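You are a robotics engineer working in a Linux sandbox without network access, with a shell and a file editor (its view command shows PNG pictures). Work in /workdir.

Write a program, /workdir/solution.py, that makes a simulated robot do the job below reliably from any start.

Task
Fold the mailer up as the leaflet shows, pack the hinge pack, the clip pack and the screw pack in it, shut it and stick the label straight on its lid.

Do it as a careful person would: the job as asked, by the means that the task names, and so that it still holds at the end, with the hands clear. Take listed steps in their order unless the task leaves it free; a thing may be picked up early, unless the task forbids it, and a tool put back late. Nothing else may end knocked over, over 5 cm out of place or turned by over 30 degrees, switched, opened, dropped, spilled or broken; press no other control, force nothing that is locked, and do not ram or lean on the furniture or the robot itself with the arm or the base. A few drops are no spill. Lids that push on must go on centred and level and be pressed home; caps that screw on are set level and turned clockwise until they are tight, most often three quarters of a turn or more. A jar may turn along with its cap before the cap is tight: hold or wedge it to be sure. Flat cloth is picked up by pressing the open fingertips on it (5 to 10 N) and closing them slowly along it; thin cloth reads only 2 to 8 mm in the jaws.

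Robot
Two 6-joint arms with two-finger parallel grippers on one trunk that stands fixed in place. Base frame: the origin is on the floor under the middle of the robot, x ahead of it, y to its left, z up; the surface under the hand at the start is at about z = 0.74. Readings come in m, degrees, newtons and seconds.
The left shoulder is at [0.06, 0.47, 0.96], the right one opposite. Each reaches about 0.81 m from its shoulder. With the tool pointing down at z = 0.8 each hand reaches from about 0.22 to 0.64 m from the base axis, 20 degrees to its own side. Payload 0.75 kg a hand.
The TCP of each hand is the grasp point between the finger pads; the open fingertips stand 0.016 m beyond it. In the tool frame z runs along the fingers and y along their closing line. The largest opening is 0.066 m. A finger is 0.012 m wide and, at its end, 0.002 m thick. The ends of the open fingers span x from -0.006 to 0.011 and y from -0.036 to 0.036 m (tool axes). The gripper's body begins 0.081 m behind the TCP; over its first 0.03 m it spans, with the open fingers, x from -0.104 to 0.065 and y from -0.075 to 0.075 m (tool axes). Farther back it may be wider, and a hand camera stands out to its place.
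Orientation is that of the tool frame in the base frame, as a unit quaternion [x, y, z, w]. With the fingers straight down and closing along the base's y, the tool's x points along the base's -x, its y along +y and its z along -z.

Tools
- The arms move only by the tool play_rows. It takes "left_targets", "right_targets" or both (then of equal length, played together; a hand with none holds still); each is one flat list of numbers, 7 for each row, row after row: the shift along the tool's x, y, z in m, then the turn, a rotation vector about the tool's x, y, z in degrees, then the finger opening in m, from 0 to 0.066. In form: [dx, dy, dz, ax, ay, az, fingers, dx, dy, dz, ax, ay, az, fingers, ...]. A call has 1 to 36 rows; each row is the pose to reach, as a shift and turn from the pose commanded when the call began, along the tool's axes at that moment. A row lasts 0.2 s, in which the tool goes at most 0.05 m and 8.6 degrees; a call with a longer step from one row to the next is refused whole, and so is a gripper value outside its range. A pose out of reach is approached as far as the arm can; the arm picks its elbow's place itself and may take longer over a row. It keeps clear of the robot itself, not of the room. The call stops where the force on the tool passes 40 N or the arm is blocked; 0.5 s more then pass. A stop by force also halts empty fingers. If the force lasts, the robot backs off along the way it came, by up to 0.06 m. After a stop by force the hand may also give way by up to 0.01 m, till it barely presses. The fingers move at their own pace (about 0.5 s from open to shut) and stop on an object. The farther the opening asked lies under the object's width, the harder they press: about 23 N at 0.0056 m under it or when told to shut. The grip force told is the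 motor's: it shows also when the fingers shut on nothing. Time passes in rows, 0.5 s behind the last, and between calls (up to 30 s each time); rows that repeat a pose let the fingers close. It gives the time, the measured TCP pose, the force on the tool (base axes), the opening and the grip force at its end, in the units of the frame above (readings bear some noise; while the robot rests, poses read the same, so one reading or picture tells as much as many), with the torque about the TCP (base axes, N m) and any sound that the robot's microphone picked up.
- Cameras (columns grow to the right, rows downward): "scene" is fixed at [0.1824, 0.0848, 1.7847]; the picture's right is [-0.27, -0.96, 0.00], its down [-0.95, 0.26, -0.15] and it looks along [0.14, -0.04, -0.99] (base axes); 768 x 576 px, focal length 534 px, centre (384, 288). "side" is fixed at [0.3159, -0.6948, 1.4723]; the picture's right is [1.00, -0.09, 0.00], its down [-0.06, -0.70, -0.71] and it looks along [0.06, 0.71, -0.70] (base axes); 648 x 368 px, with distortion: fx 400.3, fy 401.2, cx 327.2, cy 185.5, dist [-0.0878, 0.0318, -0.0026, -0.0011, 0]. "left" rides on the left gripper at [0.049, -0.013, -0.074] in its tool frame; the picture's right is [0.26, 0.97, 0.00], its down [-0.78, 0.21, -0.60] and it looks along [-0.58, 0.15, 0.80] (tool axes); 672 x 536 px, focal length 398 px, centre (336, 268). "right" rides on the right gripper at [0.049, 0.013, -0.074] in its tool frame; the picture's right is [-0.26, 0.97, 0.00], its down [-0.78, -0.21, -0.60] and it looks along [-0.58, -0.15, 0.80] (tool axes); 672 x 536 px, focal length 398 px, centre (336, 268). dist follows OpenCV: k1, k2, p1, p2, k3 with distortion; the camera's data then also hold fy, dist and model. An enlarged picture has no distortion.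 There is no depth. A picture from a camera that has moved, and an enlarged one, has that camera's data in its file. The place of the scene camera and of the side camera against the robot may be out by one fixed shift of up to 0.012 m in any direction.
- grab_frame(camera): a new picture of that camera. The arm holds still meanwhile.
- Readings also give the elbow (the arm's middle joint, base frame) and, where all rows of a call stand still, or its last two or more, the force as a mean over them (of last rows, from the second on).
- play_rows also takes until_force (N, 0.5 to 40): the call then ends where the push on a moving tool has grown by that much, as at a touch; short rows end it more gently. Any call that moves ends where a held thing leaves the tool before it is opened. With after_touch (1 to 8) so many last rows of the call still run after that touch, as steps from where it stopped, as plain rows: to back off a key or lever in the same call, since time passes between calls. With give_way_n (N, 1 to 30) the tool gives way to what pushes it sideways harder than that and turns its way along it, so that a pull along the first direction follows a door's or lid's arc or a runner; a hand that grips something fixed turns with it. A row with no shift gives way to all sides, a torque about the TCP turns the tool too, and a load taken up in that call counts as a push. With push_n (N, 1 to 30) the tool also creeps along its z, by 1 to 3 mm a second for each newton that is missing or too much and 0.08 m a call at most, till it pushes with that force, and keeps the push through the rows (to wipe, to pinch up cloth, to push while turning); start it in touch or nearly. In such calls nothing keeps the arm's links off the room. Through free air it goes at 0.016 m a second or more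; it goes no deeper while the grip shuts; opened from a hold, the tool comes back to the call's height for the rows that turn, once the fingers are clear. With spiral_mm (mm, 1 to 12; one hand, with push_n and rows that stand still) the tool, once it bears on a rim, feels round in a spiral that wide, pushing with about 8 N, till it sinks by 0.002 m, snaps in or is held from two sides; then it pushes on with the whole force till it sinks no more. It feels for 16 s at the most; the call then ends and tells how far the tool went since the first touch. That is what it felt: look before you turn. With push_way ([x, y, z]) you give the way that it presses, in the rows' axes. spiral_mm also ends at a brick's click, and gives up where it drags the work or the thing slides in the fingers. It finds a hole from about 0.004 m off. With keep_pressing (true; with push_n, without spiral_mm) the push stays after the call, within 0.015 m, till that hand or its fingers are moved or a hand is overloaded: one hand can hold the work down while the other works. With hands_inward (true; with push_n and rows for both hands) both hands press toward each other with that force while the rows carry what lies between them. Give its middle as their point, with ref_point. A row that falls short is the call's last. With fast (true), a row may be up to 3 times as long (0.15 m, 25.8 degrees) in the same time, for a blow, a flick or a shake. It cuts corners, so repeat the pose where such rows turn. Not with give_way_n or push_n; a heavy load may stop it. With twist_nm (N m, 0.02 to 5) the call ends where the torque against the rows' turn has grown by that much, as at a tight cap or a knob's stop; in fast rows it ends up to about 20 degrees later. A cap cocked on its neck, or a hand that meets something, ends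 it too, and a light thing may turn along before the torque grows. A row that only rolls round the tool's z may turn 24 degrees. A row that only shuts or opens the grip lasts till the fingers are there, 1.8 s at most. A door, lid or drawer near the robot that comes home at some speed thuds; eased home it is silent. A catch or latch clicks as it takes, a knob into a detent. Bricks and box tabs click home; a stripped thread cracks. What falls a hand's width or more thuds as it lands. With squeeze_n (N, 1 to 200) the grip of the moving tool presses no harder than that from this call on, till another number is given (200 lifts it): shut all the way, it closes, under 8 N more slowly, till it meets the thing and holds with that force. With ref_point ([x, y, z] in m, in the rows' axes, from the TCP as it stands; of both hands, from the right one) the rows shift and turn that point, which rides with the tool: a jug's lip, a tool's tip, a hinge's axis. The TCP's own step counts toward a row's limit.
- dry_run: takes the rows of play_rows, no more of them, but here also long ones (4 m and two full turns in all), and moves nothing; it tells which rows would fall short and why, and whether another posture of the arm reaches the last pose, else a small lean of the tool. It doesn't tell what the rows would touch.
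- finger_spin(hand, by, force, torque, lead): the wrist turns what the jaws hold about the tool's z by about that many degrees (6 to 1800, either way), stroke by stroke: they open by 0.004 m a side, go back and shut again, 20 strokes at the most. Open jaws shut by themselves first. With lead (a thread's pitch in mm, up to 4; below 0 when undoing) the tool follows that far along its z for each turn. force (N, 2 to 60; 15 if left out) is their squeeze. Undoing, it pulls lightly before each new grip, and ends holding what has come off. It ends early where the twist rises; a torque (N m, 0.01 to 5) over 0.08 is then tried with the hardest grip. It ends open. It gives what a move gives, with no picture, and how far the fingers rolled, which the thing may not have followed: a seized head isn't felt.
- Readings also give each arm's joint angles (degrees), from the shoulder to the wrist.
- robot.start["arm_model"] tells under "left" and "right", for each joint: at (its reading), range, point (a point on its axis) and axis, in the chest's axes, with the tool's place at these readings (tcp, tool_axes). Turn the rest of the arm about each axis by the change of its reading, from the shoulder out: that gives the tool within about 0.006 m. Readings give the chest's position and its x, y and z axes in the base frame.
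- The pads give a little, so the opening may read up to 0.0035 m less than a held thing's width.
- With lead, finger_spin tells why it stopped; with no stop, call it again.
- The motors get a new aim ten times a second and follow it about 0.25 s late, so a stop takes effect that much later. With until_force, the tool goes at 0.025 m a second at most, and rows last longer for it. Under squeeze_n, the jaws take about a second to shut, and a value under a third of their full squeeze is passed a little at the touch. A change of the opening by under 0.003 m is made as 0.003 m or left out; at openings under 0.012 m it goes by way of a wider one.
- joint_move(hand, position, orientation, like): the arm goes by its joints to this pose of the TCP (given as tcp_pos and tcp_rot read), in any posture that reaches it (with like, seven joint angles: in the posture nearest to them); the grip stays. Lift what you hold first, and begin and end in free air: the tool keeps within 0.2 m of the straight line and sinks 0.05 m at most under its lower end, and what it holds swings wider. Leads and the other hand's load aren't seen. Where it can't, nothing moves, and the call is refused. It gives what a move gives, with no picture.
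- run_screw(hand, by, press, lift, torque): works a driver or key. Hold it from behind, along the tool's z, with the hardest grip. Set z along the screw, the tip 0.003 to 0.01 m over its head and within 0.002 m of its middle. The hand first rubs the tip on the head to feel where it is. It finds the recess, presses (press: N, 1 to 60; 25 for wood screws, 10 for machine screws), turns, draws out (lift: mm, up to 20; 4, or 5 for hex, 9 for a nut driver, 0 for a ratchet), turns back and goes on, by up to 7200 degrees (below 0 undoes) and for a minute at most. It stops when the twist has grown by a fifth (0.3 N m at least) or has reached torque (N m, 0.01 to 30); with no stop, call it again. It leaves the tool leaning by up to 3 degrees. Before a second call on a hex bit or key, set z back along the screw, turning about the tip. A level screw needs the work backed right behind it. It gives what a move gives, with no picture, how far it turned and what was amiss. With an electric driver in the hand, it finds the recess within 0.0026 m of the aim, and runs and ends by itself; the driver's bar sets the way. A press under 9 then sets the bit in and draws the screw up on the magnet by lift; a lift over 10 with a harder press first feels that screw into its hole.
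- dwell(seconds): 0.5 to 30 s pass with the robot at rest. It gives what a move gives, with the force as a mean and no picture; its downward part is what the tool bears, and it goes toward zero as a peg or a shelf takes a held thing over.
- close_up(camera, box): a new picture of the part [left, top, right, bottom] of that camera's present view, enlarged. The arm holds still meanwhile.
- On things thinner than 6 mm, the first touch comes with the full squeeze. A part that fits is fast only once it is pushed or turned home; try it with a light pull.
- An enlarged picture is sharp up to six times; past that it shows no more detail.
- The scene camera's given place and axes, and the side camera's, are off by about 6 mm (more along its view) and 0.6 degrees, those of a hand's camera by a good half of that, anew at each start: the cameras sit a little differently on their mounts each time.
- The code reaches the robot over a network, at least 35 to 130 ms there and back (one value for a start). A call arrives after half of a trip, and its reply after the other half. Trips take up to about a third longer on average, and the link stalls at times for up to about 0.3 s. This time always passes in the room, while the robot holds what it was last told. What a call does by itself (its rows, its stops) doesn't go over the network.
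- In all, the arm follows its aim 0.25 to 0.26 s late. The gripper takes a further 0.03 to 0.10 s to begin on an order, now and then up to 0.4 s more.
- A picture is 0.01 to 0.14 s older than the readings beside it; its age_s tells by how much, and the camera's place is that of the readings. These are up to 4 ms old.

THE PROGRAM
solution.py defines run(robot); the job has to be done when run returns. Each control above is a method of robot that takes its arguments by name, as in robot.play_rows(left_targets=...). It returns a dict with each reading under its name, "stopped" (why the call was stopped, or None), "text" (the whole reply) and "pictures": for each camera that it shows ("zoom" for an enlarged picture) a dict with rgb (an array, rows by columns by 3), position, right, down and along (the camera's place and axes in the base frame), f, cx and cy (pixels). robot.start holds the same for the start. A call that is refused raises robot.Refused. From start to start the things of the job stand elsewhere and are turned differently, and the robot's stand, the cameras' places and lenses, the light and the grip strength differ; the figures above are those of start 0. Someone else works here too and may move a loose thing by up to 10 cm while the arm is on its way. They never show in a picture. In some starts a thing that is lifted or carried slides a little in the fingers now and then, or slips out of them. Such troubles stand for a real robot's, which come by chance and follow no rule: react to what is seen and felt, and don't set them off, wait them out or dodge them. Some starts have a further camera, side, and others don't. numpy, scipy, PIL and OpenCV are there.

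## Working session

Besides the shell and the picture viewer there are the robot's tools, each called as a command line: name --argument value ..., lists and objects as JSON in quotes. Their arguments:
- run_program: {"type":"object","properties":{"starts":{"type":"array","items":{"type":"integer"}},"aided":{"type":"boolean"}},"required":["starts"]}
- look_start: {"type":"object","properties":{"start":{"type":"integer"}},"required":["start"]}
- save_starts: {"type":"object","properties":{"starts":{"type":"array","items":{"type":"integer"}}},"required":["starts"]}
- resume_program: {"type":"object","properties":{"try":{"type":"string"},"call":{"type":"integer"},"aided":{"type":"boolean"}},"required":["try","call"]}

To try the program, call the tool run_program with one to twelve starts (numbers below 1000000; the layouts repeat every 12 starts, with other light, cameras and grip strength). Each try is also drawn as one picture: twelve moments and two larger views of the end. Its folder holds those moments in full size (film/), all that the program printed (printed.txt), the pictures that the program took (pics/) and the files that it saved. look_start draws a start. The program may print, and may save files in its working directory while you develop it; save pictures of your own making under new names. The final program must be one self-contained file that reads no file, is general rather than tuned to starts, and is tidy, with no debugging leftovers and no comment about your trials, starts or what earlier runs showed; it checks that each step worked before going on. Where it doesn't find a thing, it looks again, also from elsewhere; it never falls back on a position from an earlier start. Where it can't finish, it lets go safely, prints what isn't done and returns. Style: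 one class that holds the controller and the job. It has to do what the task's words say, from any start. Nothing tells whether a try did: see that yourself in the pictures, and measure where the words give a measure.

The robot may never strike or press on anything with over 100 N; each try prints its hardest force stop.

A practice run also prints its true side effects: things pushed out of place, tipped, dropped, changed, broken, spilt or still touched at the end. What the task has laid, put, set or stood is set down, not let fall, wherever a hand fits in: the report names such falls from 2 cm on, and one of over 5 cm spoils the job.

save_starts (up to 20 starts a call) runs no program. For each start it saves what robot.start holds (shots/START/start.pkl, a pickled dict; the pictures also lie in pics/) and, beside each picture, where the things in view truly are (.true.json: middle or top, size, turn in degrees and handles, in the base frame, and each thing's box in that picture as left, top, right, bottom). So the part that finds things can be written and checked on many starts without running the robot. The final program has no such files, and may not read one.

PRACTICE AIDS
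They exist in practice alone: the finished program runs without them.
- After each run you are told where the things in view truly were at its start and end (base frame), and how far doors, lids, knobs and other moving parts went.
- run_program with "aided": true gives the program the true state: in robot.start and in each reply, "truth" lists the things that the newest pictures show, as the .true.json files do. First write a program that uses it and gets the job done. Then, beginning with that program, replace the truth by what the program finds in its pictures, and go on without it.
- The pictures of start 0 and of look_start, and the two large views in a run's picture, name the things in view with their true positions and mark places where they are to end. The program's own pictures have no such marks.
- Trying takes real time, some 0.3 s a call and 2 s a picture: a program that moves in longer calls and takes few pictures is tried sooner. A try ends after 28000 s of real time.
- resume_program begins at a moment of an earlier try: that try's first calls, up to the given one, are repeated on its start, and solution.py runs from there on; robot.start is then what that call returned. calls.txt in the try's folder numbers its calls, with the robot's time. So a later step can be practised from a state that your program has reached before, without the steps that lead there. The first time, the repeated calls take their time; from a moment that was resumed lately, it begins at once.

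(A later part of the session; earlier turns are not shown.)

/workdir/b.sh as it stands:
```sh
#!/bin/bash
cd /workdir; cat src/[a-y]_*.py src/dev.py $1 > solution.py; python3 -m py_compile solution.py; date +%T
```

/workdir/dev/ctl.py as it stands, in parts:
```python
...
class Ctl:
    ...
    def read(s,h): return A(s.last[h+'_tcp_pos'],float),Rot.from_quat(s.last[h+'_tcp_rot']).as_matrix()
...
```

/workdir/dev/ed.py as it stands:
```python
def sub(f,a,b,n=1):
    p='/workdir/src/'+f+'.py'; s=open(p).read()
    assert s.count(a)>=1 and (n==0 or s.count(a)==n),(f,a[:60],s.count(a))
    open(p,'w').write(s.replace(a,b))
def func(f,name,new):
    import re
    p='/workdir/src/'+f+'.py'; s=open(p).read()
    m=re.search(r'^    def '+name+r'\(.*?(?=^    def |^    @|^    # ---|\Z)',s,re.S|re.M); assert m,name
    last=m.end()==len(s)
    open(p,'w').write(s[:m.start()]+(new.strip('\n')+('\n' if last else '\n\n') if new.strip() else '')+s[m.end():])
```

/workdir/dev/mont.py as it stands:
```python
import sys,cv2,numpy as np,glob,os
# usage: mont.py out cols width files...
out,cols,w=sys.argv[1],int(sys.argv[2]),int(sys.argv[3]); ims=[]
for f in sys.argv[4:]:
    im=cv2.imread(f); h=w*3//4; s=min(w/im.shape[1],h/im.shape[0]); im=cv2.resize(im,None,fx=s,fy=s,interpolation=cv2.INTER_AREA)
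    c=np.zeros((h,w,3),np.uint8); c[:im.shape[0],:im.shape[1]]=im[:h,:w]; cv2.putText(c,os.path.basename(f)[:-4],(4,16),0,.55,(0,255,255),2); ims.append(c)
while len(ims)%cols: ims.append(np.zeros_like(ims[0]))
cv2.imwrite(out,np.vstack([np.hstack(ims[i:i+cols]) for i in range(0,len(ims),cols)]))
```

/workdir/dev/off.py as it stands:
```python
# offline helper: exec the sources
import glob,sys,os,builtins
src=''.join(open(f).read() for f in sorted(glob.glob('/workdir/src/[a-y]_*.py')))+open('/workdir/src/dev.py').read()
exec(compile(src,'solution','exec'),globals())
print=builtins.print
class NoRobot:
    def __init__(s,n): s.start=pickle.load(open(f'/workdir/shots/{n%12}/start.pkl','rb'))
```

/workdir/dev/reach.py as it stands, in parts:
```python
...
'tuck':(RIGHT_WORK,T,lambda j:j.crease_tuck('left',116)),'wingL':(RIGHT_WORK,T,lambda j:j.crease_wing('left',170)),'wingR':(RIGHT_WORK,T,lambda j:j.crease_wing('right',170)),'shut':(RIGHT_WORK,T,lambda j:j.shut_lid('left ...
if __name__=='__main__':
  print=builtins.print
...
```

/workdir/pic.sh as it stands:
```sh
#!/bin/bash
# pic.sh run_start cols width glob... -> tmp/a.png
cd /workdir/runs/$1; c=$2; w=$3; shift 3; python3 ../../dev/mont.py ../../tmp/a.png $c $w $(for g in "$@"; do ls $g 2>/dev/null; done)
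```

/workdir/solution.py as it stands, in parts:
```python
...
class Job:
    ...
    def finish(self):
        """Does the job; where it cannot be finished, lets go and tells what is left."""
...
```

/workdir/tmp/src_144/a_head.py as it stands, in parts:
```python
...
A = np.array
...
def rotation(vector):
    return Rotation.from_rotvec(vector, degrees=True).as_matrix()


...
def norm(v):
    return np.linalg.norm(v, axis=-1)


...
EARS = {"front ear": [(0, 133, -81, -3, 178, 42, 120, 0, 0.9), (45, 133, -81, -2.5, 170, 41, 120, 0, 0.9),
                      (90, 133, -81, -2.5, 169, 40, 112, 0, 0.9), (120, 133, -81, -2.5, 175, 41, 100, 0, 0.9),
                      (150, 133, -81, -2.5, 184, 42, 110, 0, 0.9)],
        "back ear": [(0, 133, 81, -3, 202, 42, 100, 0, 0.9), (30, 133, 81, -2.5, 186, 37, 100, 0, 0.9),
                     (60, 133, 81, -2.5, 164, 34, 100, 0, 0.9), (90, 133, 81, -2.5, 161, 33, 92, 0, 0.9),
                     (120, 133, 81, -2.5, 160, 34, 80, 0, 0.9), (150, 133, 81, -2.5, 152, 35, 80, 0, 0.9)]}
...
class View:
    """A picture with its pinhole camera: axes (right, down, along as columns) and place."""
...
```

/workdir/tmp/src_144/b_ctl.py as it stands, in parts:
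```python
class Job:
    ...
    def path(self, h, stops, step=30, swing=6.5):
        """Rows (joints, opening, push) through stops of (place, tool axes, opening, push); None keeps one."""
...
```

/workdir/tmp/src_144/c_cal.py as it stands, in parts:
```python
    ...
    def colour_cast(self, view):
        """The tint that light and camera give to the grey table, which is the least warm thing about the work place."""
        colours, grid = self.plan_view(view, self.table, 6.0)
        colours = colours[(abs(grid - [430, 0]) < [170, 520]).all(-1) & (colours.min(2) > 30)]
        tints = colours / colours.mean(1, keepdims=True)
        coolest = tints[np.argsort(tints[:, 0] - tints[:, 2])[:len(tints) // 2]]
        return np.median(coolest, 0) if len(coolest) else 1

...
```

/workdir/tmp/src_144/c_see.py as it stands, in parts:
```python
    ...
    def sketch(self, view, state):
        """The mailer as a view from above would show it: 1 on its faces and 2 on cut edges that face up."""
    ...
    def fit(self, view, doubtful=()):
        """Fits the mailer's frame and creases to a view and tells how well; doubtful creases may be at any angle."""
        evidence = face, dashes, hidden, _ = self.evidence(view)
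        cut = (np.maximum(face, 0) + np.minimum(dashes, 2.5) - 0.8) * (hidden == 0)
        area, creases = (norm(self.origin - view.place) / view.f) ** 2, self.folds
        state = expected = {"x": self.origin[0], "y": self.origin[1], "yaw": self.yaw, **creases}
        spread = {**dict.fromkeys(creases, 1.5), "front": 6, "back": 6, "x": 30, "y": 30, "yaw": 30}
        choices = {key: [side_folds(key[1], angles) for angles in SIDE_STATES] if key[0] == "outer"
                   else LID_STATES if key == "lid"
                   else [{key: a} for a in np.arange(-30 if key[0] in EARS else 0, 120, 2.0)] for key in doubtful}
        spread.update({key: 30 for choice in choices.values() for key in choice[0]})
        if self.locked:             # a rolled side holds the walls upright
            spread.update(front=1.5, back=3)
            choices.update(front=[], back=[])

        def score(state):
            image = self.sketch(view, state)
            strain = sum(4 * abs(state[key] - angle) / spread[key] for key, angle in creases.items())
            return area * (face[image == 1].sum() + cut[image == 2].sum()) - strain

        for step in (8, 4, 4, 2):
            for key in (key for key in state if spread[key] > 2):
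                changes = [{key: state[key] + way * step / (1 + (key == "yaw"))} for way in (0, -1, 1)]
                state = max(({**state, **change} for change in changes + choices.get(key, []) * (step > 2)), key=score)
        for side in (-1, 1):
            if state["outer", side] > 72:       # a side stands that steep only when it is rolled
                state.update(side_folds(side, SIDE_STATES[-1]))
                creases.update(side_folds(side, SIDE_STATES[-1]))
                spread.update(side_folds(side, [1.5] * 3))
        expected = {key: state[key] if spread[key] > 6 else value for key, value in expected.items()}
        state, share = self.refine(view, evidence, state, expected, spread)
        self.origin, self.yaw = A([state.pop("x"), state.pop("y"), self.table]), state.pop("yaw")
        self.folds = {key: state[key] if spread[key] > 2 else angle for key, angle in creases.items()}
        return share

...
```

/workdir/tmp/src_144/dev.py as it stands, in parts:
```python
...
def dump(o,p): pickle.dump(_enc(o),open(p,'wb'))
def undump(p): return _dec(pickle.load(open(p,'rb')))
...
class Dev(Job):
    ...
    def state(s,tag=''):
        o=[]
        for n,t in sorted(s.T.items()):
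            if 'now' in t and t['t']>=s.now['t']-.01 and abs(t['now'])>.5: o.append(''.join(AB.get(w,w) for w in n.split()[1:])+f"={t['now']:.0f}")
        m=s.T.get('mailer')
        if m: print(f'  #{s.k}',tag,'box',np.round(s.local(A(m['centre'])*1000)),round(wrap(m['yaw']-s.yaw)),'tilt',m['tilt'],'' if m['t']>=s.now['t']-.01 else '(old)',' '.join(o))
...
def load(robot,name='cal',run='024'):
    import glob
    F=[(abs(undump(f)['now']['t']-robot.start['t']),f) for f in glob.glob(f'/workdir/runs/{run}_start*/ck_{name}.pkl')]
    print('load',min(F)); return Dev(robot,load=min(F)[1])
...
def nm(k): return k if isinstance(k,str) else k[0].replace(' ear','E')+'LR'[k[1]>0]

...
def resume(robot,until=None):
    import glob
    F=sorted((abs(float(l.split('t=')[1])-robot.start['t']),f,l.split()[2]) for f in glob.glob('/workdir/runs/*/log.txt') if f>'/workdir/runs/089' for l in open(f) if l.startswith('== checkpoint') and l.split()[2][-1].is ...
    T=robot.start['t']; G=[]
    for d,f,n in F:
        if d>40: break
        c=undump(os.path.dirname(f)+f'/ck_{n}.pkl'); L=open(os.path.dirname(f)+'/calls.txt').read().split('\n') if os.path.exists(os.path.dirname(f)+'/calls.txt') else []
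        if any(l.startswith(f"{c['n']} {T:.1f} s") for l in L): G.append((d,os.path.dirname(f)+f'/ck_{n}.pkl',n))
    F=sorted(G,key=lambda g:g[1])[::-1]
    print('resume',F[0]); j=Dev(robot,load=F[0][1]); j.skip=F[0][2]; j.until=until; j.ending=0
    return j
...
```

View /workdir/tmp/a.png

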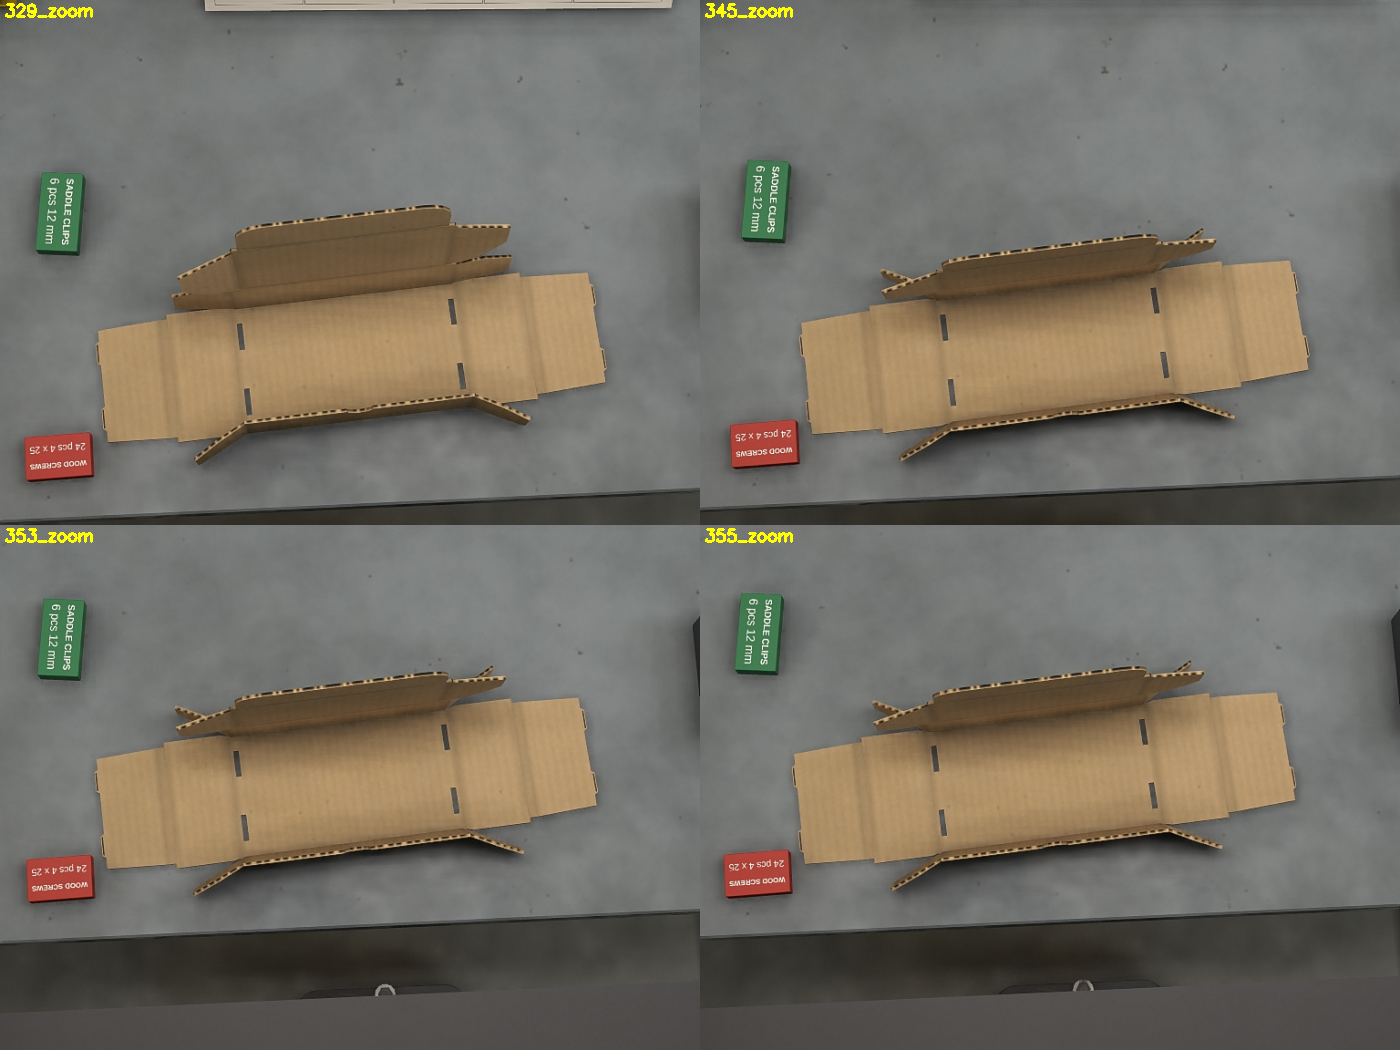

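```bash
cd /workdir && cat runs/144_start212/pics/345_zoom.json | head -c 600; echo; cat > dev/o212.py <<'E'
exec(open('/workdir/dev/off.py').read())
import json
R='/workdir/runs/144_start212/pics/'
def pic(n):
    d=json.load(open(R+n+'.json')); d['rgb']=cv2.imread(R+n+'.png')[:,:,::-1].copy(); return d
class K(Job):
    def hidden(s,v): return np.zeros(v.rgb.shape[:2],np.uint8)
j=K(NoRobot(212)); j.cast['scene']=j.colour_cast(View(pic('000_scene')))
def fit(n,doubt,**k):
    v=View(pic(n),j.cast['scene']); q=j.fit(v,doubt)
    print(n,round(q,3),j.origin[:2].round(1),round(j.yaw,1),{nm(k):round(a) for k,a in j.folds.items() if abs(a)>0.5})
    im=j.sketch(v,{'x':j.origin[0],'y':j.origin[1],'yaw':j.yaw,**j.folds}); o=v.rgb.copy()
    o[cv2.morphologyEx((im>0).astype(np.uint8),cv2.MORPH_GRADIENT,np.ones((2,2),np.uint8))>0]=(0,0,255); o[im==2]=(255,0,0)
    return o[:,:,::-1]
E2=[(n,m) for n in EARS for m in (-1,1)]
def st(back,bear): j.origin=A([372,46,740.]); j.yaw=-86; j.folds={**dict.fromkeys(j.folds,0.),'front':89,'back':back,('wing',-1):14,**{('front ear',m):-20 for m in (-1,1)},**{('back ear',m):bear for m in (-1,1)}}
O=[]
st(90.6,-20); O.append(fit('329_zoom',['back']))
st(92,-20); O.append(fit('345_zoom',['back']))
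st(92,-20); O.append(fit('345_zoom',['back','front']))
st(92,-20); O.append(fit('345_zoom',['back','front',*E2]))
st(92,-20); O.append(fit('345_zoom',['back','front',*E2,('wing',-1),('wing',1)]))
st(92,-20); j.yaw=95; O.append(fit('353_zoom',['back']))
cv2.imwrite('/workdir/tmp/a.png',np.vstack([np.hstack(O[i:i+2]) for i in (0,2,4)]))
E
python3 dev/o212.py
```

```text
{"position": [0.1077, 0.0694, 2.1392], "right": [-0.0571, -0.9984, 0.0], "down": [-0.9719, 0.0556, -0.2286], "along": [0.2283, -0.0131, -0.9735], "f": 1797.9, "cx": 372.6, "cy": 271.0, "age_s": 0.072}
329_zoom 0.414 [356.8  40.6] -86.4 {'front': 82, 'back': 89, 'frontEL': -20, 'frontER': -20, 'backEL': -20, 'backER': -20, 'wingL': 14}
345_zoom 0.356 [354.3  42.3] -86.3 {'front': 90, 'back': 97, 'frontEL': -20, 'frontER': -20, 'backEL': -20, 'backER': -20, 'wingL': 14}
345_zoom 0.518 [351.8  41.4] -86.2 {'front': 71, 'back': 96, 'frontEL': -20, 'frontER': -20, 'backEL': -20, 'backER': -20, 'wingL': 14}
345_zoom 0.731 [347.6  42. ] -86.0 {'front': 75, 'back': 94, 'frontEL': 4, 'frontER': 5, 'backEL': -29, 'backER': -18, 'wingL': 14}
345_zoom 0.814 [346.5  41.9] -85.9 {'front': 77, 'back': 94, 'frontEL': 4, 'frontER': 5, 'backEL': -30, 'backER': -20, 'wingL': 9, 'wingR': 107}
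353_zoom 0.398 [366.8  47.2] 94.5 {'front': 90, 'back': 74, 'frontEL': -20, 'frontER': -20, 'backEL': -20, 'backER': -20, 'wingL': 14}
```

View /workdir/tmp/a.png

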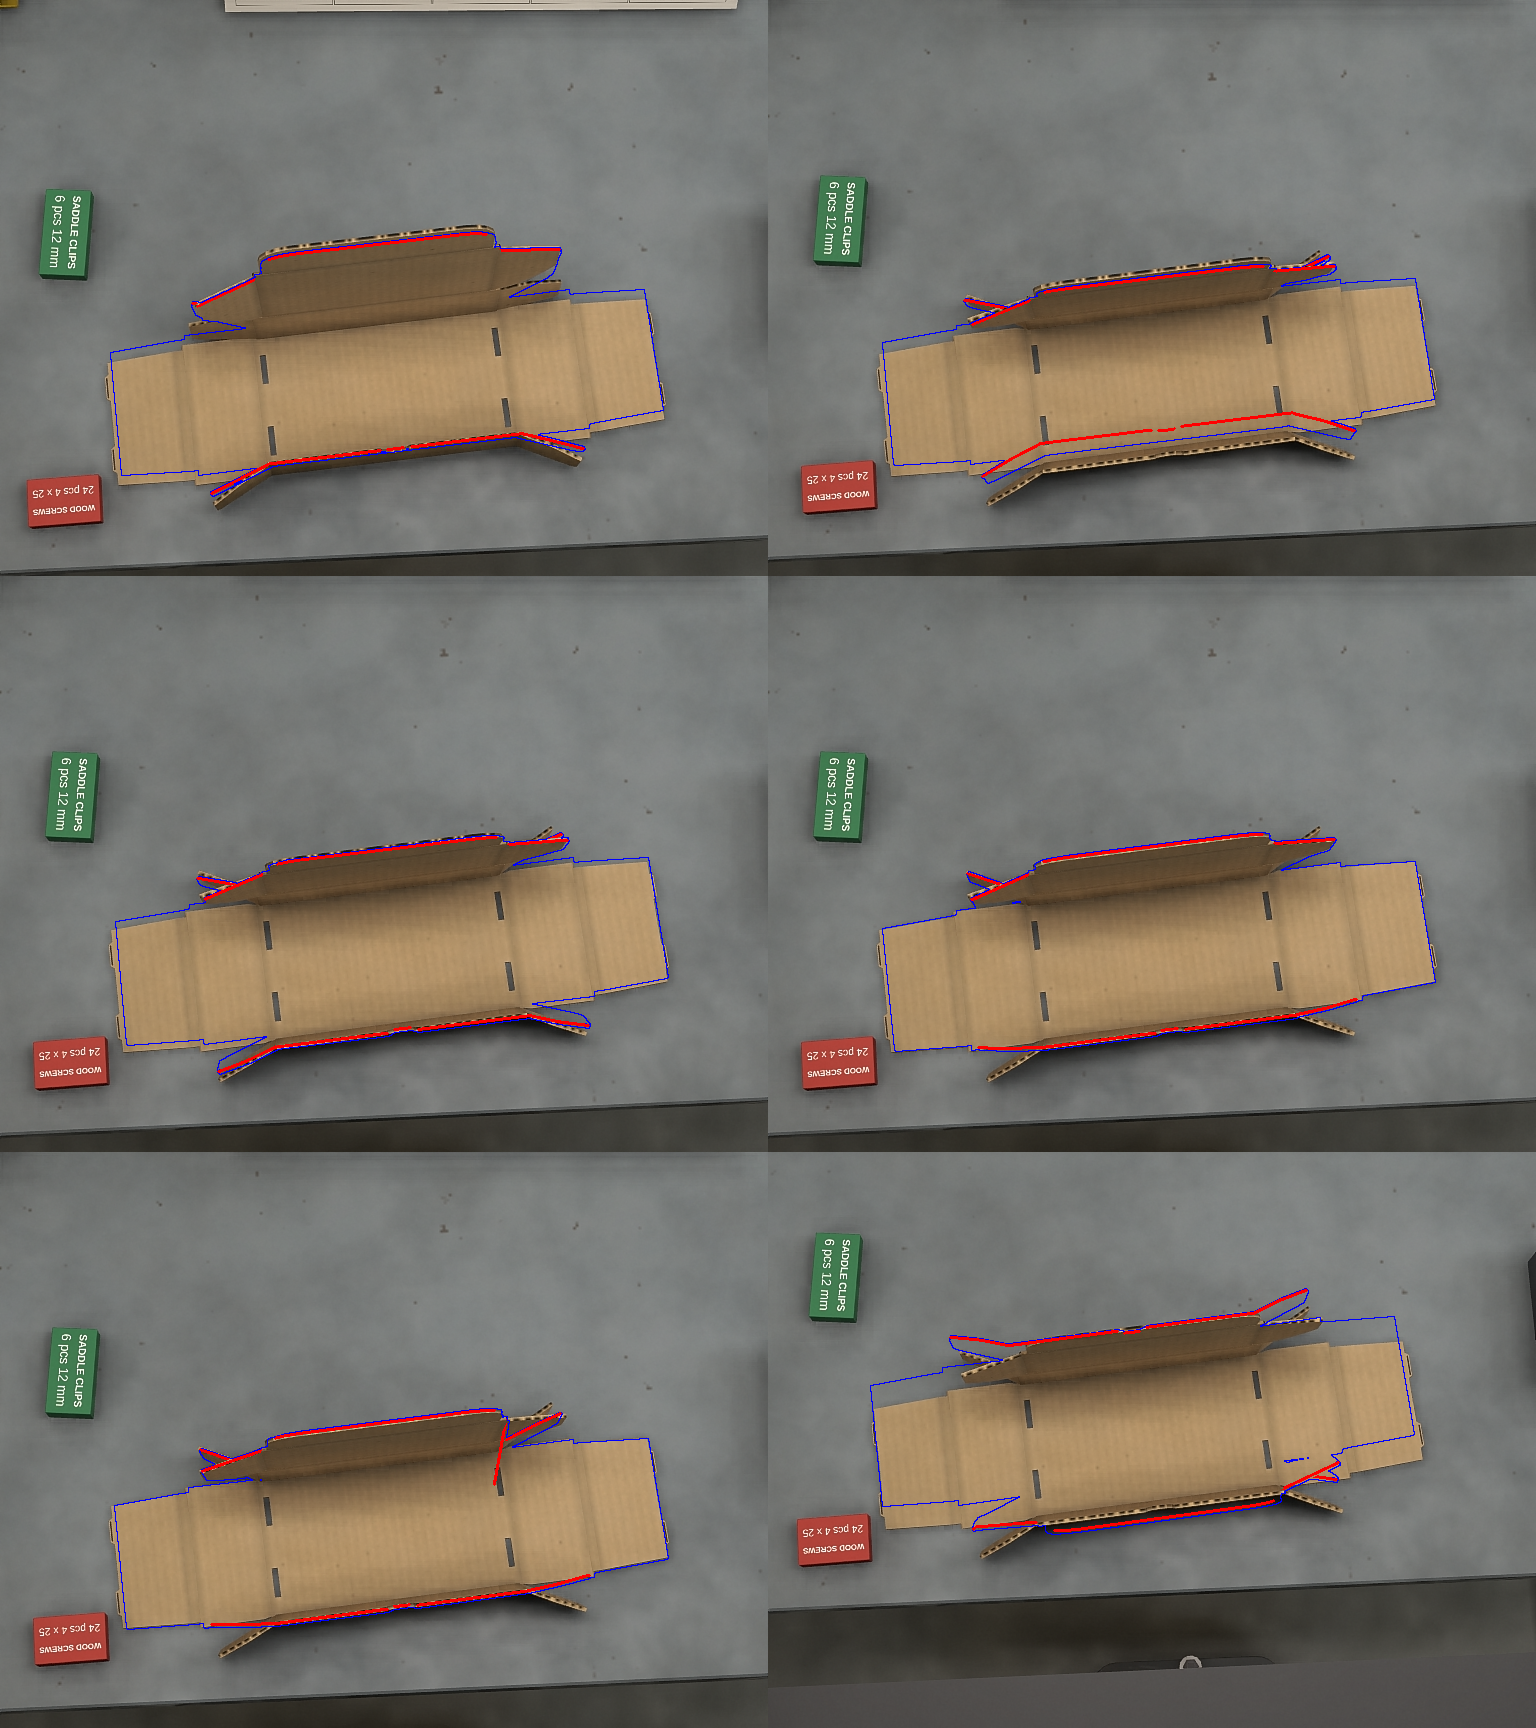

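```bash
cd /workdir && cat dev/full.py; cat > dev/t6.py <<'E'
def main(robot):
    j=Dev(robot); j.until='left ears'; j.ending=0
    finish(j)
E
./b.sh dev/t6.py; tail -5 solution.py
```

```text
def main(robot):
    finish(Dev(robot))
06:32:01
    j=Dev(robot,load=f'/workdir/runs/{ck}.pkl'); j.now=robot.start if 'left_tcp_pos' in robot.start else j.now; j.skip=ck.split('ck_')[1]; j.until=until; j.ending=0
    j.adrift=set(HANDS); j.look('front','back'); return j
def main(robot):
    j=Dev(robot); j.until='left ears'; j.ending=0
    finish(j)
```

run_program --starts '[212,205]'

```text
start 212: the program ran to its end; ended at 569 s after 360 calls; force stops 0; side effects: none; picture: runs/145_start212/film.png
truly, at the start (base frame, m): mailer middle [0.362, 0.046, 0.741], turned -106.0 degrees; hinge pack middle [0.403, 0.446, 0.748], turned 23.0 degrees; mailer inside top [0.365, 0.045, 0.743], turned -106.0 degrees; clip pack middle [0.505, 0.281, 0.748], turned -174.0 degrees; screw pack middle [0.555, 0.214, 0.748], turned 92.0 degrees; label middle [0.396, -0.329, 0.815], turned -90.0 degrees; mailer left inner wall middle [0.412, 0.226, 0.741], turned to 0.0 degrees (shut 90.0, open 0.0); mailer left wall top middle [0.404, 0.197, 0.741], turned to 0.0 degrees (shut 90.0, open 0.0); mailer right outer wall middle [0.328, -0.076, 0.741], turned to -0.0 degrees (shut 90.0, open 0.0); mailer left outer wall middle [0.395, 0.167, 0.741], turned to -0.0 degrees (shut 90.0, open 0.0); mailer left front ear middle [0.316, 0.181, 0.741], turned to -0.0 degrees (shut 90.0, open 0.0); mailer right back ear middle [0.407, -0.09, 0.741], turned to 0.0 degrees (shut 90.0, open 0.0); mailer right wall top middle [0.32, -0.106, 0.741], turned to 0.0 degrees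 (shut 90.0, open 0.0); mailer right front ear middle [0.253, -0.047, 0.741], turned to -0.0 degrees (shut 90.0, open 0.0); mailer back wall middle [0.44, 0.024, 0.741], turned to -0.0 degrees (shut 90.0, open 0.0); mailer front wall middle [0.283, 0.067, 0.741], turned to 0.0 degrees (shut 90.0, open 0.0)
truly, at the end (base frame, m): mailer middle [0.382, -0.01, 0.741], turned -85.0 degrees; hinge pack middle [0.403, 0.446, 0.748], turned 23.0 degrees; mailer inside top [0.386, -0.01, 0.743], turned -85.0 degrees; clip pack middle [0.503, 0.292, 0.748], turned 175.0 degrees; screw pack middle [0.29, 0.294, 0.748], turned 93.0 degrees; label middle [0.396, -0.329, 0.815], turned -90.0 degrees; label feeder middle [0.436, -0.329, 0.777], turned -90.0 degrees; mailer right inner wall middle [0.397, -0.196, 0.742], turned to 0.9 degrees (shut 90.0, open 0.0); mailer left inner wall middle [0.367, 0.177, 0.742], turned to 0.0 degrees (shut 90.0, open 0.0); mailer right front ear middle [0.323, -0.131, 0.765], turned to -23.4 degrees (shut 90.0, open 0.0); mailer right wall top middle [0.394, -0.166, 0.742], turned to -0.3 degrees (shut 90.0, open 0.0); mailer left wall top middle [0.37, 0.147, 0.742], turned to 0.6 degrees (shut 90.0, open 0.0); mailer right lid wing middle [0.474, -0.11, 0.846], turned to 0.1 degrees (shut 90.0, open 0.0); mailer right outer wall middle [0.392, -0.135, 0.742], turned to 0.2 degrees (shut 90.0, open 0.0); mailer left lid wing middle [0.453, 0.103, 0.847], turned to 10.2 degrees (shut 90.0, open 0.0); mailer left outer wall middle [0.372, 0.116, 0.742], turned to 0.0 degrees (shut 90.0, open 0.0)
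truly, parts that move: mailer left inner wall turns from 90 (shut) to 0 (open) degrees: 0 at the start, 0 to 0 on the way, 0 at the end; mailer left wall top turns from 90 (shut) to 0 (open) degrees: 0 at the start, 0 to 0.6 on the way, 0.6 at the end; mailer right outer wall turns from 90 (shut) to 0 (open) degrees: -0 at the start, -0 to 0.3 on the way, 0.2 at the end; mailer left outer wall turns from 90 (shut) to 0 (open) degrees: -0 at the start, -0 to 0.2 on the way, 0 at the end; mailer left front ear turns from 90 (shut) to 0 (open) degrees: -0 at the start, -46.2 to 150.6 on the way, 85.2 at the end; mailer right back ear turns from 90 (shut) to 0 (open) degrees: 0 at the start, -35.3 to 0.1 on the way, -16.8 at the end; mailer right wall top turns from 90 (shut) to 0 (open) degrees: 0 at the start, -0.8 to 0 on the way, -0.3 at the end; mailer right front ear turns from 90 (shut) to 0 (open) degrees: -0 at the start, -46.2 to -0 on the way, -23.4 at the end

start 205: the program ran to its end; ended at 490 s after 305 calls; force stops 0; side effects: none; picture: runs/145_start205/film.png
truly, at the start (base frame, m): mailer middle [0.378, -0.066, 0.741], turned -108.0 degrees; hinge pack middle [0.285, 0.295, 0.748], turned 98.0 degrees; mailer inside top [0.382, -0.067, 0.743], turned -108.0 degrees; clip pack middle [0.409, 0.444, 0.748], turned 17.0 degrees; screw pack middle [0.445, 0.286, 0.748], turned 161.0 degrees; label middle [0.438, -0.335, 0.815], turned -117.0 degrees; mailer front wall middle [0.301, -0.041, 0.741], turned to 0.0 degrees (shut 90.0, open 0.0); mailer back wall middle [0.456, -0.092, 0.741], turned to -0.0 degrees (shut 90.0, open 0.0); mailer left front ear middle [0.339, 0.071, 0.741], turned to -0.0 degrees (shut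 90.0, open 0.0); mailer left outer wall middle [0.417, 0.054, 0.741], turned to -0.0 degrees (shut 90.0, open 0.0); mailer right front ear middle [0.265, -0.154, 0.741], turned to -0.0 degrees (shut 90.0, open 0.0); mailer right outer wall middle [0.339, -0.186, 0.741], turned to -0.0 degrees (shut 90.0, open 0.0); mailer left wall top middle [0.427, 0.083, 0.741], turned to 0.0 degrees (shut 90.0, open 0.0); mailer left back ear middle [0.491, 0.022, 0.741], turned to 0.0 degrees (shut 90.0, open 0.0); mailer right wall top middle [0.33, -0.215, 0.741], turned to 0.0 degrees (shut 90.0, open 0.0); mailer right back ear middle [0.418, -0.204, 0.741], turned to 0.0 degrees (shut 90.0, open 0.0)
truly, at the end (base frame, m): mailer middle [0.39, -0.014, 0.741], turned -88.0 degrees; hinge pack middle [0.285, 0.295, 0.748], turned 98.0 degrees; mailer inside top [0.394, -0.014, 0.743], turned -88.0 degrees; clip pack middle [0.409, 0.444, 0.748], turned 17.0 degrees; screw pack middle [0.478, 0.293, 0.748], turned 160.0 degrees; label middle [0.438, -0.335, 0.815], turned -117.0 degrees; label feeder middle [0.474, -0.354, 0.777], turned -117.0 degrees; mailer right inner wall middle [0.396, -0.201, 0.742], turned to 0.2 degrees (shut 90.0, open 0.0); mailer right wall top middle [0.395, -0.171, 0.742], turned to -0.2 degrees (shut 90.0, open 0.0); mailer right front ear middle [0.324, -0.132, 0.765], turned to -27.9 degrees (shut 90.0, open 0.0); mailer left inner wall middle [0.384, 0.173, 0.742], turned to -0.0 degrees (shut 90.0, open 0.0); mailer right lid wing middle [0.477, -0.118, 0.846], turned to 0.1 degrees (shut 90.0, open 0.0); mailer right outer wall middle [0.394, -0.14, 0.742], turned to 0.0 degrees (shut 90.0, open 0.0); mailer left wall top middle [0.385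, 0.143, 0.742], turned to -0.0 degrees (shut 90.0, open 0.0); mailer right back ear middle [0.459, -0.13, 0.765], turned to -10.7 degrees (shut 90.0, open 0.0); mailer left lid wing middle [0.466, 0.095, 0.847], turned to 12.3 degrees (shut 90.0, open 0.0)
truly, parts that move: mailer front wall turns from 90 (shut) to 0 (open) degrees: 0 at the start, 0 to 153.1 on the way, 80 at the end; mailer back wall turns from 90 (shut) to 0 (open) degrees: -0 at the start, -0 to 146.7 on the way, 73.5 at the end; mailer left front ear turns from 90 (shut) to 0 (open) degrees: -0 at the start, -53 to 151.2 on the way, 84.8 at the end; mailer left outer wall turns from 90 (shut) to 0 (open) degrees: -0 at the start, -0 to 0.1 on the way, 0 at the end; mailer right front ear turns from 90 (shut) to 0 (open) degrees: -0 at the start, -53 to -0 on the way, -27.9 at the end; mailer right outer wall turns from 90 (shut) to 0 (open) degrees: -0 at the start, -0 to -0 on the way, 0 at the end; mailer left wall top turns from 90 (shut) to 0 (open) degrees: 0 at the start, 0 to 0 on the way, -0 at the end; mailer left back ear turns from 90 (shut) to 0 (open) degrees: 0 at the start, -24.8 to 142.7 on the way, 84.4 at the end
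```

```bash
cd /workdir && cp tmp/final_144.py solution.py; for s in 212 205; do echo "### $s"; awk '/===== the front wall 0/{f=1} f' runs/145_start$s/log.txt | grep -v "^~\|checkpoint\|^held\|more" | cut -c1-150; done; echo; echo "back-wall fits across runs:"; for f in runs/1[34][0-9]_*/log.txt; do awk -v F=$f '/===== the back wall/{f=1;n=$5} /===== the left ears/{f=0} f&&/ fit /{printf "%s:%s/%s/%s ", n,$2,$(NF-1),$NF} END{print " " F}' $f; done | grep ":" | sed 's/front=//g;s/back=//g;s/runs\///;s/\/log.txt//' | cut -c1-170
```

```text
### 212
===== the front wall 0 204 259.8
     fit 0.996 [390.8 -16.7] -89.2 front=3 back=44
crank 6.5 -0.7 -0.5 [1.29 0.18 2.25]
     fit 0.997 [394.9 -14. ] -89.9 front=91 back=44
aside [386.  35.]
===== the back wall 0 250 336.0
     fit 0.997 [386.3  37.1] -91.3 front=90 back=43
     fit 0.859 [367.5  43.2] -84.3 front=90 back=79
===== the back wall 1 287 418.4
     fit 0.445 [396.9  33.5] -88.5 front=82 back=80
     fit 0.855 [388.6  33.2] -88.6 front=90 back=76
     fit 0.987 [386.7  35.8] -87.3 front=89 back=89
===== the left ears 0 321 477.0
     fit 0.997 [389.3 -14.3] -86.3 front=88 back=85
     fit 0.964 [388.5 -15.1] -86.1 front=80 back=74 frontEL=87 backEL=87 wingL=11
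ENOUGH
### 205
===== the front wall 0 190 243.8
     fit 0.996 [387.1 -16.1] -91.1 front=3 back=45
crank 6.5 -0.8 0.2 [-1.54 -1.83  0.33]
     fit 0.96 [389.8 -13.6] -91.9 front=92 back=45
aside [386.  15.]
===== the back wall 0 235 319.9
     fit 0.956 [386.7  16.1] -92.8 front=92 back=44
     fit 0.881 [380.3  20.4] -89.9 front=92 back=87
===== the left ears 0 268 399.1
     fit 0.877 [388.4 -17.8] -88.6 front=92 back=83
     fit 0.923 [389.2 -16.6] -88.7 front=82 back=73 frontEL=88 backEL=88 wingL=13
ENOUGH

back-wall fits across runs:
0:0.926/91/87  130_start160
0:0.856/92/87  130_start161
0:0.961/87/86  130_start162
0:0.95/89/88  130_start163
0:0.993/91/43 0:0.912/91/86  130_start164
0:0.946/91/87  130_start165
0:0.996/89/45 0:0.888/89/88  130_start166
0:0.937/92/88  130_start95
0:0.993/89/45 0:0.688/89/5 0:0.986/89/45 1:0.956/89/89  130_start96
0:0.994/90/44 0:0.929/89/86  130_start97
0:0.907/93/42 0:0.777/93/78 1:0.767/93/75 1:0.894/91/89  130_start98
0:0.861/93/87  130_start99
0:0.914/92/43 0:0.884/92/88  132_start170
0:0.258/94/72 0:0.79/88/66 1:0.784/90/62 1:0.903/88/89  132_start171
0:0.86/91/84 1:0.976/88/90  132_start177
0:0.914/93/43 0:0.783/93/78 1:0.777/93/76 1:0.911/91/89  132_start178
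0:0.856/91/80 1:0.842/90/78 1:0.983/89/89  137_start179
0:0.99/91/45 0:0.983/91/89  137_start180
0:0.904/93/45 0:0.804/93/85 1:0.86/90/91  137_start181
0:0.97/89/42 0:0.929/89/88  137_start182
0:0.949/90/88  137_start183
0:0.84/94/88  137_start184
0:0.808/92/85 1:0.88/90/90  137_start185
0:0.799/93/87  137_start186
0:0.959/92/87  137_start187
0:0.978/89/43 0:0.919/89/88  137_start188
0:0.749/94/85 0:0.759/94/85 1:0.915/90/90  137_start189
0:0.903/93/44 0:0.854/93/87  137_start190
0:0.774/94/84 1:0.763/93/82 1:0.855/92/88  143_start191
0:0.993/89/44 0:0.99/89/89  143_start192
0:0.98/92/45 0:0.908/92/87  143_start193
0:0.99/91/44 0:0.905/91/86  143_start194
0:0.849/95/87  143_start195
0:0.862/92/87  143_start196
0:0.865/94/89  143_start197
0:0.963/89/88  143_start198
0:0.854/89/84 1:0.993/82/91  143_start199
0:0.898/94/42 0:0.765/94/78 1:0.761/92/75 1:0.877/89/89  143_start200
0:0.317/83/90 0:0.861/92/85 1:0.929/89/90  143_start201
0:0.997/91/44 0:0.952/91/87  143_start202
0:0.956/92/44 0:0.881/92/87  145_start205
0:0.997/90/43 0:0.859/90/79 1:0.445/82/80 1:0.855/90/76 1:0.987/89/89  145_start212
```

```bash
cd /workdir && cat > dev/o_ears.py <<'E'
exec(open('/workdir/dev/off.py').read())
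import inspect,textwrap,re as _re
from multiprocessing import Pool
code=_re.search(r'    def fit\(self.*?return share\n',src,_re.S)[0]
def variant(a,b):
    assert a in code
    ns={}; exec(textwrap.dedent(code.replace(a,b)),globals(),ns); return ns['fit']
A0='        choices = {key: [side_folds'
V={'old':Job.fit,'new':variant(A0,'        spread.update({key: 6 for key, angle in creases.items() if key[0] in EARS and angle < 0})\n'+A0)}
class K(Job):
    def __init__(s): pass
    def hidden(s,v): return s.hid
def one(f):
    g=undump(f)
    if not any(k[0] in EARS and a<0 for k,a in g['folds'].items()) or g['view'].hand: return
    o=[]
    for n,fit in V.items():
        j=K(); j.hid=g['hid']; j.origin,j.yaw,j.folds,j.table=g['origin'],g['yaw'],dict(g['folds']),g['table']
        j.locked={m for m in (-1,1) if j.folds['inner',m]>85 and j.folds['outer',m]>85 and ('outer',m) not in g['doubt']}
        q=fit(j,g['view'],g['doubt']); o.append((q,j.origin,j.yaw,j.folds))
    return f,g['doubt'],g['true'],o
if __name__=='__main__':
    F=sorted(f for r in sys.argv[1:] for f in glob.glob(f'/workdir/runs/{r}_start*/g0[0-2]*.pkl'))
    R=[r for r in Pool(2).map(one,F) if r]; pickle.dump(R,open('/workdir/tmp/ears.pkl','wb'))
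    Q=A([[o[0] for o in r[3]] for r in R]); print(len(R),'mean',Q.mean(0),'pct5/25',np.percentile(Q,[5,25],axis=0))
    for f,d,t,(a,b) in R:
        if min(a[0],b[0])<0.8 or norm(a[1]-b[1])>1.5 or b[0]<a[0]-0.03 or abs(a[3]['back']-b[3]['back'])>1.5 or abs(a[3]['front']-b[3]['front'])>2.5:
            print(f[14:-9],','.join(map(nm,d))[:14],f"{a[0]:.2f}->{b[0]:.2f} d={norm(a[1]-b[1]):.1f}",' '.join(f"{nm(k)}={a[3][k]:.0f}>{b[3][k]:.0f}"+(f"({t[k]:.0f})" if k in t else '') for k in a[3] if k in('front','back') or k[0] in EARS and a[3][k]<0))
E
time python3 dev/o_ears.py 143 145 137 132
```

```text
220 mean [0.92 0.98] pct5/25 [[0.78 0.91]
 [0.9  0.98]]
132_start171/g011 back 0.26->0.28 d=2.0 front=94>93 back=72>72 frontEL=-20>-20 frontER=-20>-31(-30) backEL=-20>-21(0) backER=-20>-20
132_start171/g012 back 0.79->0.87 d=0.2 front=88>92 back=66>66 frontEL=-20>-29 frontER=-20>-30(-30) backEL=-20>-18(0) backER=-20>-14
132_start171/g013  0.78->0.95 d=0.2 front=90>90 back=62>62 frontEL=-20>-29(-30) frontER=-20>-31(-30) backEL=-20>-2 backER=-20>-14
132_start178/g012 back 0.78->0.88 d=0.2 front=93>93 back=78>78 frontEL=-20>-6(-28) frontER=-20>-28(-28) backEL=-20>-20(-1) backER=-20>-2
132_start178/g013  0.78->0.95 d=0.2 front=93>93 back=76>76 frontEL=-20>-10(-28) frontER=-20>-28(-28) backEL=-20>-2 backER=-20>-2
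137_start180/g009 outerL 0.94->0.99 d=0.1 front=74>91 back=88>87 frontER=-20>-25 backER=-20>-14
137_start186/g004 back 0.80->0.96 d=0.1 front=93>93 back=87>87 frontEL=-20>-32 frontER=-20>-31 backEL=-20>-10 backER=-20>-11
137_start189/g004 back 0.75->0.94 d=0.3 front=94>94 back=85>85 frontEL=-20>-12 frontER=-20>-33 backEL=-20>-2 backER=-20>-3
137_start189/g005 back 0.76->0.94 d=0.3 front=94>94 back=85>85 frontEL=-20>-15 frontER=-20>-33 backEL=-20>-2 backER=-20>-3
143_start191/g004 back 0.77->0.70 d=0.7 front=94>93 back=84>84 frontEL=-20>-12 frontER=-20>-32 backEL=-20>-28 backER=-20>-3
143_start191/g005  0.76->0.85 d=0.1 front=93>93 back=82>82 frontEL=-20>-33 frontER=-20>-11 backEL=-20>-13 backER=-20>-26
143_start196/g006 outerL 0.97->0.98 d=1.7 front=82>80 back=76>77 frontER=-20>-28 backER=-20>-10
143_start200/g005 back 0.76->0.97 d=0.1 front=94>94 back=78>78 frontEL=-20>-6 frontER=-20>-33 backEL=-20>-2 backER=-20>-3
143_start200/g006  0.76->0.93 d=0.1 front=92>92 back=75>75 frontEL=-20>-9 frontER=-20>-33 backEL=-20>-2 backER=-20>-3
143_start200/g011 outerL 0.73->0.99 d=3.2 front=86>90 back=89>87 frontER=-20>-34 backER=-20>-20
143_start201/g004 back 0.32->0.95 d=8.8 front=83>92 back=90>85 frontEL=-20>-15 frontER=-20>-27 backEL=-20>-7 backER=-20>-8
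145_start212/g006  0.45->1.00 d=8.2 front=82>90 back=80>76 frontEL=-20>-23 frontER=-20>-23 backEL=-20>-2 backER=-20>-4
real	5m29.486s
user	9m41.913s
sys	0m7.491s
```

```bash
cd /workdir && ls runs/144_start205/pics | grep zoom.png | tr '\n' ' '; grep -n "close_up\|dwell" runs/144_start205/calls.txt | sed -n 22,60p | cut -d: -f2 | tr '\n' ';'
```

```text
005_zoom.png 066_zoom.png 085_zoom.png 145_zoom.png 148_zoom.png 150_zoom.png 152_zoom.png 154_zoom.png 172_zoom.png 174_zoom.png 176_zoom.png 216_zoom.png 228_zoom.png 268_zoom.png 280_zoom.png 311_zoom.png 323_zoom.png 342_zoom.png 357_zoom.png 388_zoom.png 403_zoom.png 418_zoom.png 433_zoom.png 459_zoom.png 498_zoom.png 550_zoom.png 565_zoom.png 589_zoom.png 604_zoom.png 638_zoom.png 649_zoom.png 683_zoom.png 685_zoom.png 687_zoom.png 700_zoom.png 711_zoom.png 713_zoom.png 715_zoom.png 717_zoom.png 731_zoom.png 740_zoom.png 742_zoom.png 744_zoom.png 746_zoom.png 757_zoom.png 768_zoom.png 770_zoom.png 789_zoom.png 807_zoom.png 820_zoom.png 852_zoom.png 857_zoom.png 859_zoom.png 877_zoom.png 878_zoom.png 881_zoom.png 882_zoom.png 898_zoom.png 899_zoom.png 922_zoom.png 927_zoom.png 80 98.2 s dwell;83 101.7 s dwell;86 105.5 s dwell;89 108.4 s dwell;92 111.7 s dwell;95 115.0 s dwell;99 121.3 s dwell;102 123.9 s dwell;105 127.1 s dwell;108 130.6 s dwell;111 134.3 s dwell;114 137.1 s dwell;117 140.4 s dwell;120 143.7 s dwell;124 146.9 s close_up;127 153.1 s close_up;129 153.5 s close_up;131 153.9 s close_up;133 154.3 s close_up;135 158.9 s dwell;149 174.8 s close_up;151 175.2 s close_up;153 175.6 s close_up;183 236.9 s dwell;188 247.0 s close_up;199 262.9 s close_up;230 315.8 s dwell;235 325.0 s close_up;246 340.9 s close_up;260 377.1 s dwell;269 401.8 s dwell;274 411.3 s close_up;285 430.6 s close_up;298 458.8 s dwell;303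 467.9 s close_up;317 494.0 s close_up;334 529.6 s dwell;346 557.4 s close_up;360 586.6 s close_up;
```

```bash
cd /workdir && python3 - <<'E'
import sys
sys.path.insert(0,'dev')
from ed import *
sub('c_see','''            choices.update(front=[], back=[])

''','''            choices.update(front=[], back=[])
        for ear in (key for key in creases if key[0] in EARS and creases[key] < 0 and key not in doubtful):
            spread[ear], choices[ear] = 5, [{ear: a} for a in range(-34, 0, 4)]     # how far it was bent back varies

''')
sub('c_see','''        self.folds = {key: state[key] if spread[key] > 2 else angle for key, angle in creases.items()}
''','''        self.folds = {key: state[key] if spread[key] > 2 and spread[key] != 5 else angle for key, angle in creases.items()}
''')
E
cat > dev/o212.py <<'E'
exec(open('/workdir/dev/off.py').read())
import json
R='/workdir/runs/144_start212/pics/'
def pic(n):
    d=json.load(open(R+n+'.json')); d['rgb']=cv2.imread(R+n+'.png')[:,:,::-1].copy(); return d
class K(Job):
    def hidden(s,v): return np.zeros(v.rgb.shape[:2],np.uint8)
c=undump('/workdir/runs/145_start212/ck_the_back_wall0.pkl')
j=K(NoRobot(212)); j.cast=c['cast']; j.scene_fix=c['scene_fix']; j.table=c['table']
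def fit(n,doubt,**k):
    v=View(pic(n),j.cast['scene']); v.place,v.axes=v.place+j.scene_fix[:3],rotation(j.scene_fix[3:])@v.axes; q=j.fit(v,doubt)
    print(n,round(q,3),j.origin[:2].round(1),round(j.yaw,1),{nm(k):round(a) for k,a in j.folds.items() if abs(a)>0.5})
def st(back,x=386,y=36,yaw=-88,front=90): j.origin=A([x,y,j.table]); j.yaw=yaw; j.folds={**dict.fromkeys(j.folds,0.),'front':front,'back':back,('wing',-1):14,**{(n,m):-20 for m in (-1,1) for n in EARS}}
st(90.6); fit('329_zoom',['back']); o,y=j.origin,j.yaw
for x,y,yaw in ((386,36,-88),(*o[:2],y),(365,46,-85)):
  for d in (['back'],['back','front']): st(92,x,y,yaw); fit('345_zoom',d)
st(92,365,46,95); fit('353_zoom',['back'])
E
python3 dev/o212.py; mv src src_new; cp -r tmp/src_144 src; echo OLD; python3 dev/o212.py; rm -r src; mv src_new src
```

```text
329_zoom 0.99 [374.5  39.5] -86.3 {'front': 91, 'back': 85, 'frontEL': -20, 'frontER': -20, 'backEL': -20, 'backER': -20, 'wingL': 14}
345_zoom 0.94 [372.3  41.4] -85.8 {'front': 78, 'back': 93, 'frontEL': -20, 'frontER': -20, 'backEL': -20, 'backER': -20, 'wingL': 14}
345_zoom 0.989 [372.3  41.5] -85.8 {'front': 78, 'back': 93, 'frontEL': -20, 'frontER': -20, 'backEL': -20, 'backER': -20, 'wingL': 14}
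345_zoom 0.659 [367.   40.9] -85.8 {'front': 83, 'back': 90, 'frontEL': -20, 'frontER': -20, 'backEL': -20, 'backER': -20, 'wingL': 14}
345_zoom 0.655 [367.1  40.8] -85.9 {'front': 83, 'back': 90, 'frontEL': -20, 'frontER': -20, 'backEL': -20, 'backER': -20, 'wingL': 14}
345_zoom 0.7 [365.9  41.1] -85.9 {'front': 84, 'back': 90, 'frontEL': -20, 'frontER': -20, 'backEL': -20, 'backER': -20, 'wingL': 14}
345_zoom 0.699 [366.7  41.3] -85.8 {'front': 83, 'back': 90, 'frontEL': -20, 'frontER': -20, 'backEL': -20, 'backER': -20, 'wingL': 14}
353_zoom 0.874 [372.1  41.9] 94.2 {'front': 67, 'back': 79, 'frontEL': -20, 'frontER': -20, 'backEL': -20, 'backER': -20, 'wingL': 14}
OLD
329_zoom 0.87 [374.3  39.6] -86.3 {'front': 92, 'back': 85, 'frontEL': -20, 'frontER': -20, 'backEL': -20, 'backER': -20, 'wingL': 14}
345_zoom 0.913 [372.1  41.6] -85.8 {'front': 78, 'back': 93, 'frontEL': -20, 'frontER': -20, 'backEL': -20, 'backER': -20, 'wingL': 14}
345_zoom 0.889 [372.1  41.5] -85.8 {'front': 78, 'back': 93, 'frontEL': -20, 'frontER': -20, 'backEL': -20, 'backER': -20, 'wingL': 14}
345_zoom 0.654 [366.9  41.3] -85.8 {'front': 83, 'back': 91, 'frontEL': -20, 'frontER': -20, 'backEL': -20, 'backER': -20, 'wingL': 14}
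345_zoom 0.645 [366.9  41.2] -85.8 {'front': 83, 'back': 91, 'frontEL': -20, 'frontER': -20, 'backEL': -20, 'backER': -20, 'wingL': 14}
345_zoom 0.642 [366.9  41.4] -85.8 {'front': 83, 'back': 91, 'frontEL': -20, 'frontER': -20, 'backEL': -20, 'backER': -20, 'wingL': 14}
345_zoom 0.647 [366.9  41.3] -85.8 {'front': 83, 'back': 91, 'frontEL': -20, 'frontER': -20, 'backEL': -20, 'backER': -20, 'wingL': 14}
353_zoom 0.822 [372.2  41.5] 94.3 {'front': 67, 'back': 79, 'frontEL': -20, 'frontER': -20, 'backEL': -20, 'backER': -20, 'wingL': 14}
```

```bash
cd /workdir && ./pic.sh 144_start205 3 560 'pics/311_zoom.png' 'pics/323_zoom.png' 'pics/342_zoom.png' 'pics/357_zoom.png' 'pics/388_zoom.png' 'pics/403_zoom.png' 'pics/418_zoom.png' 'pics/433_zoom.png' 'pics/459_zoom.png'; sed -n 275,400p runs/144_start205/calls.txt | grep -v play_rows | tr '\n' ';'
```

```text
285 430.6 s close_up;298 458.8 s dwell;303 467.9 s close_up;317 494.0 s close_up;334 529.6 s dwell;344 556.5 s joint_move;345 557.3 s joint_move;346 557.4 s close_up;358 585.6 s joint_move;359 586.5 s joint_move;360 586.6 s close_up;374 612.0 s close_up;388 634.4 s close_up;
```

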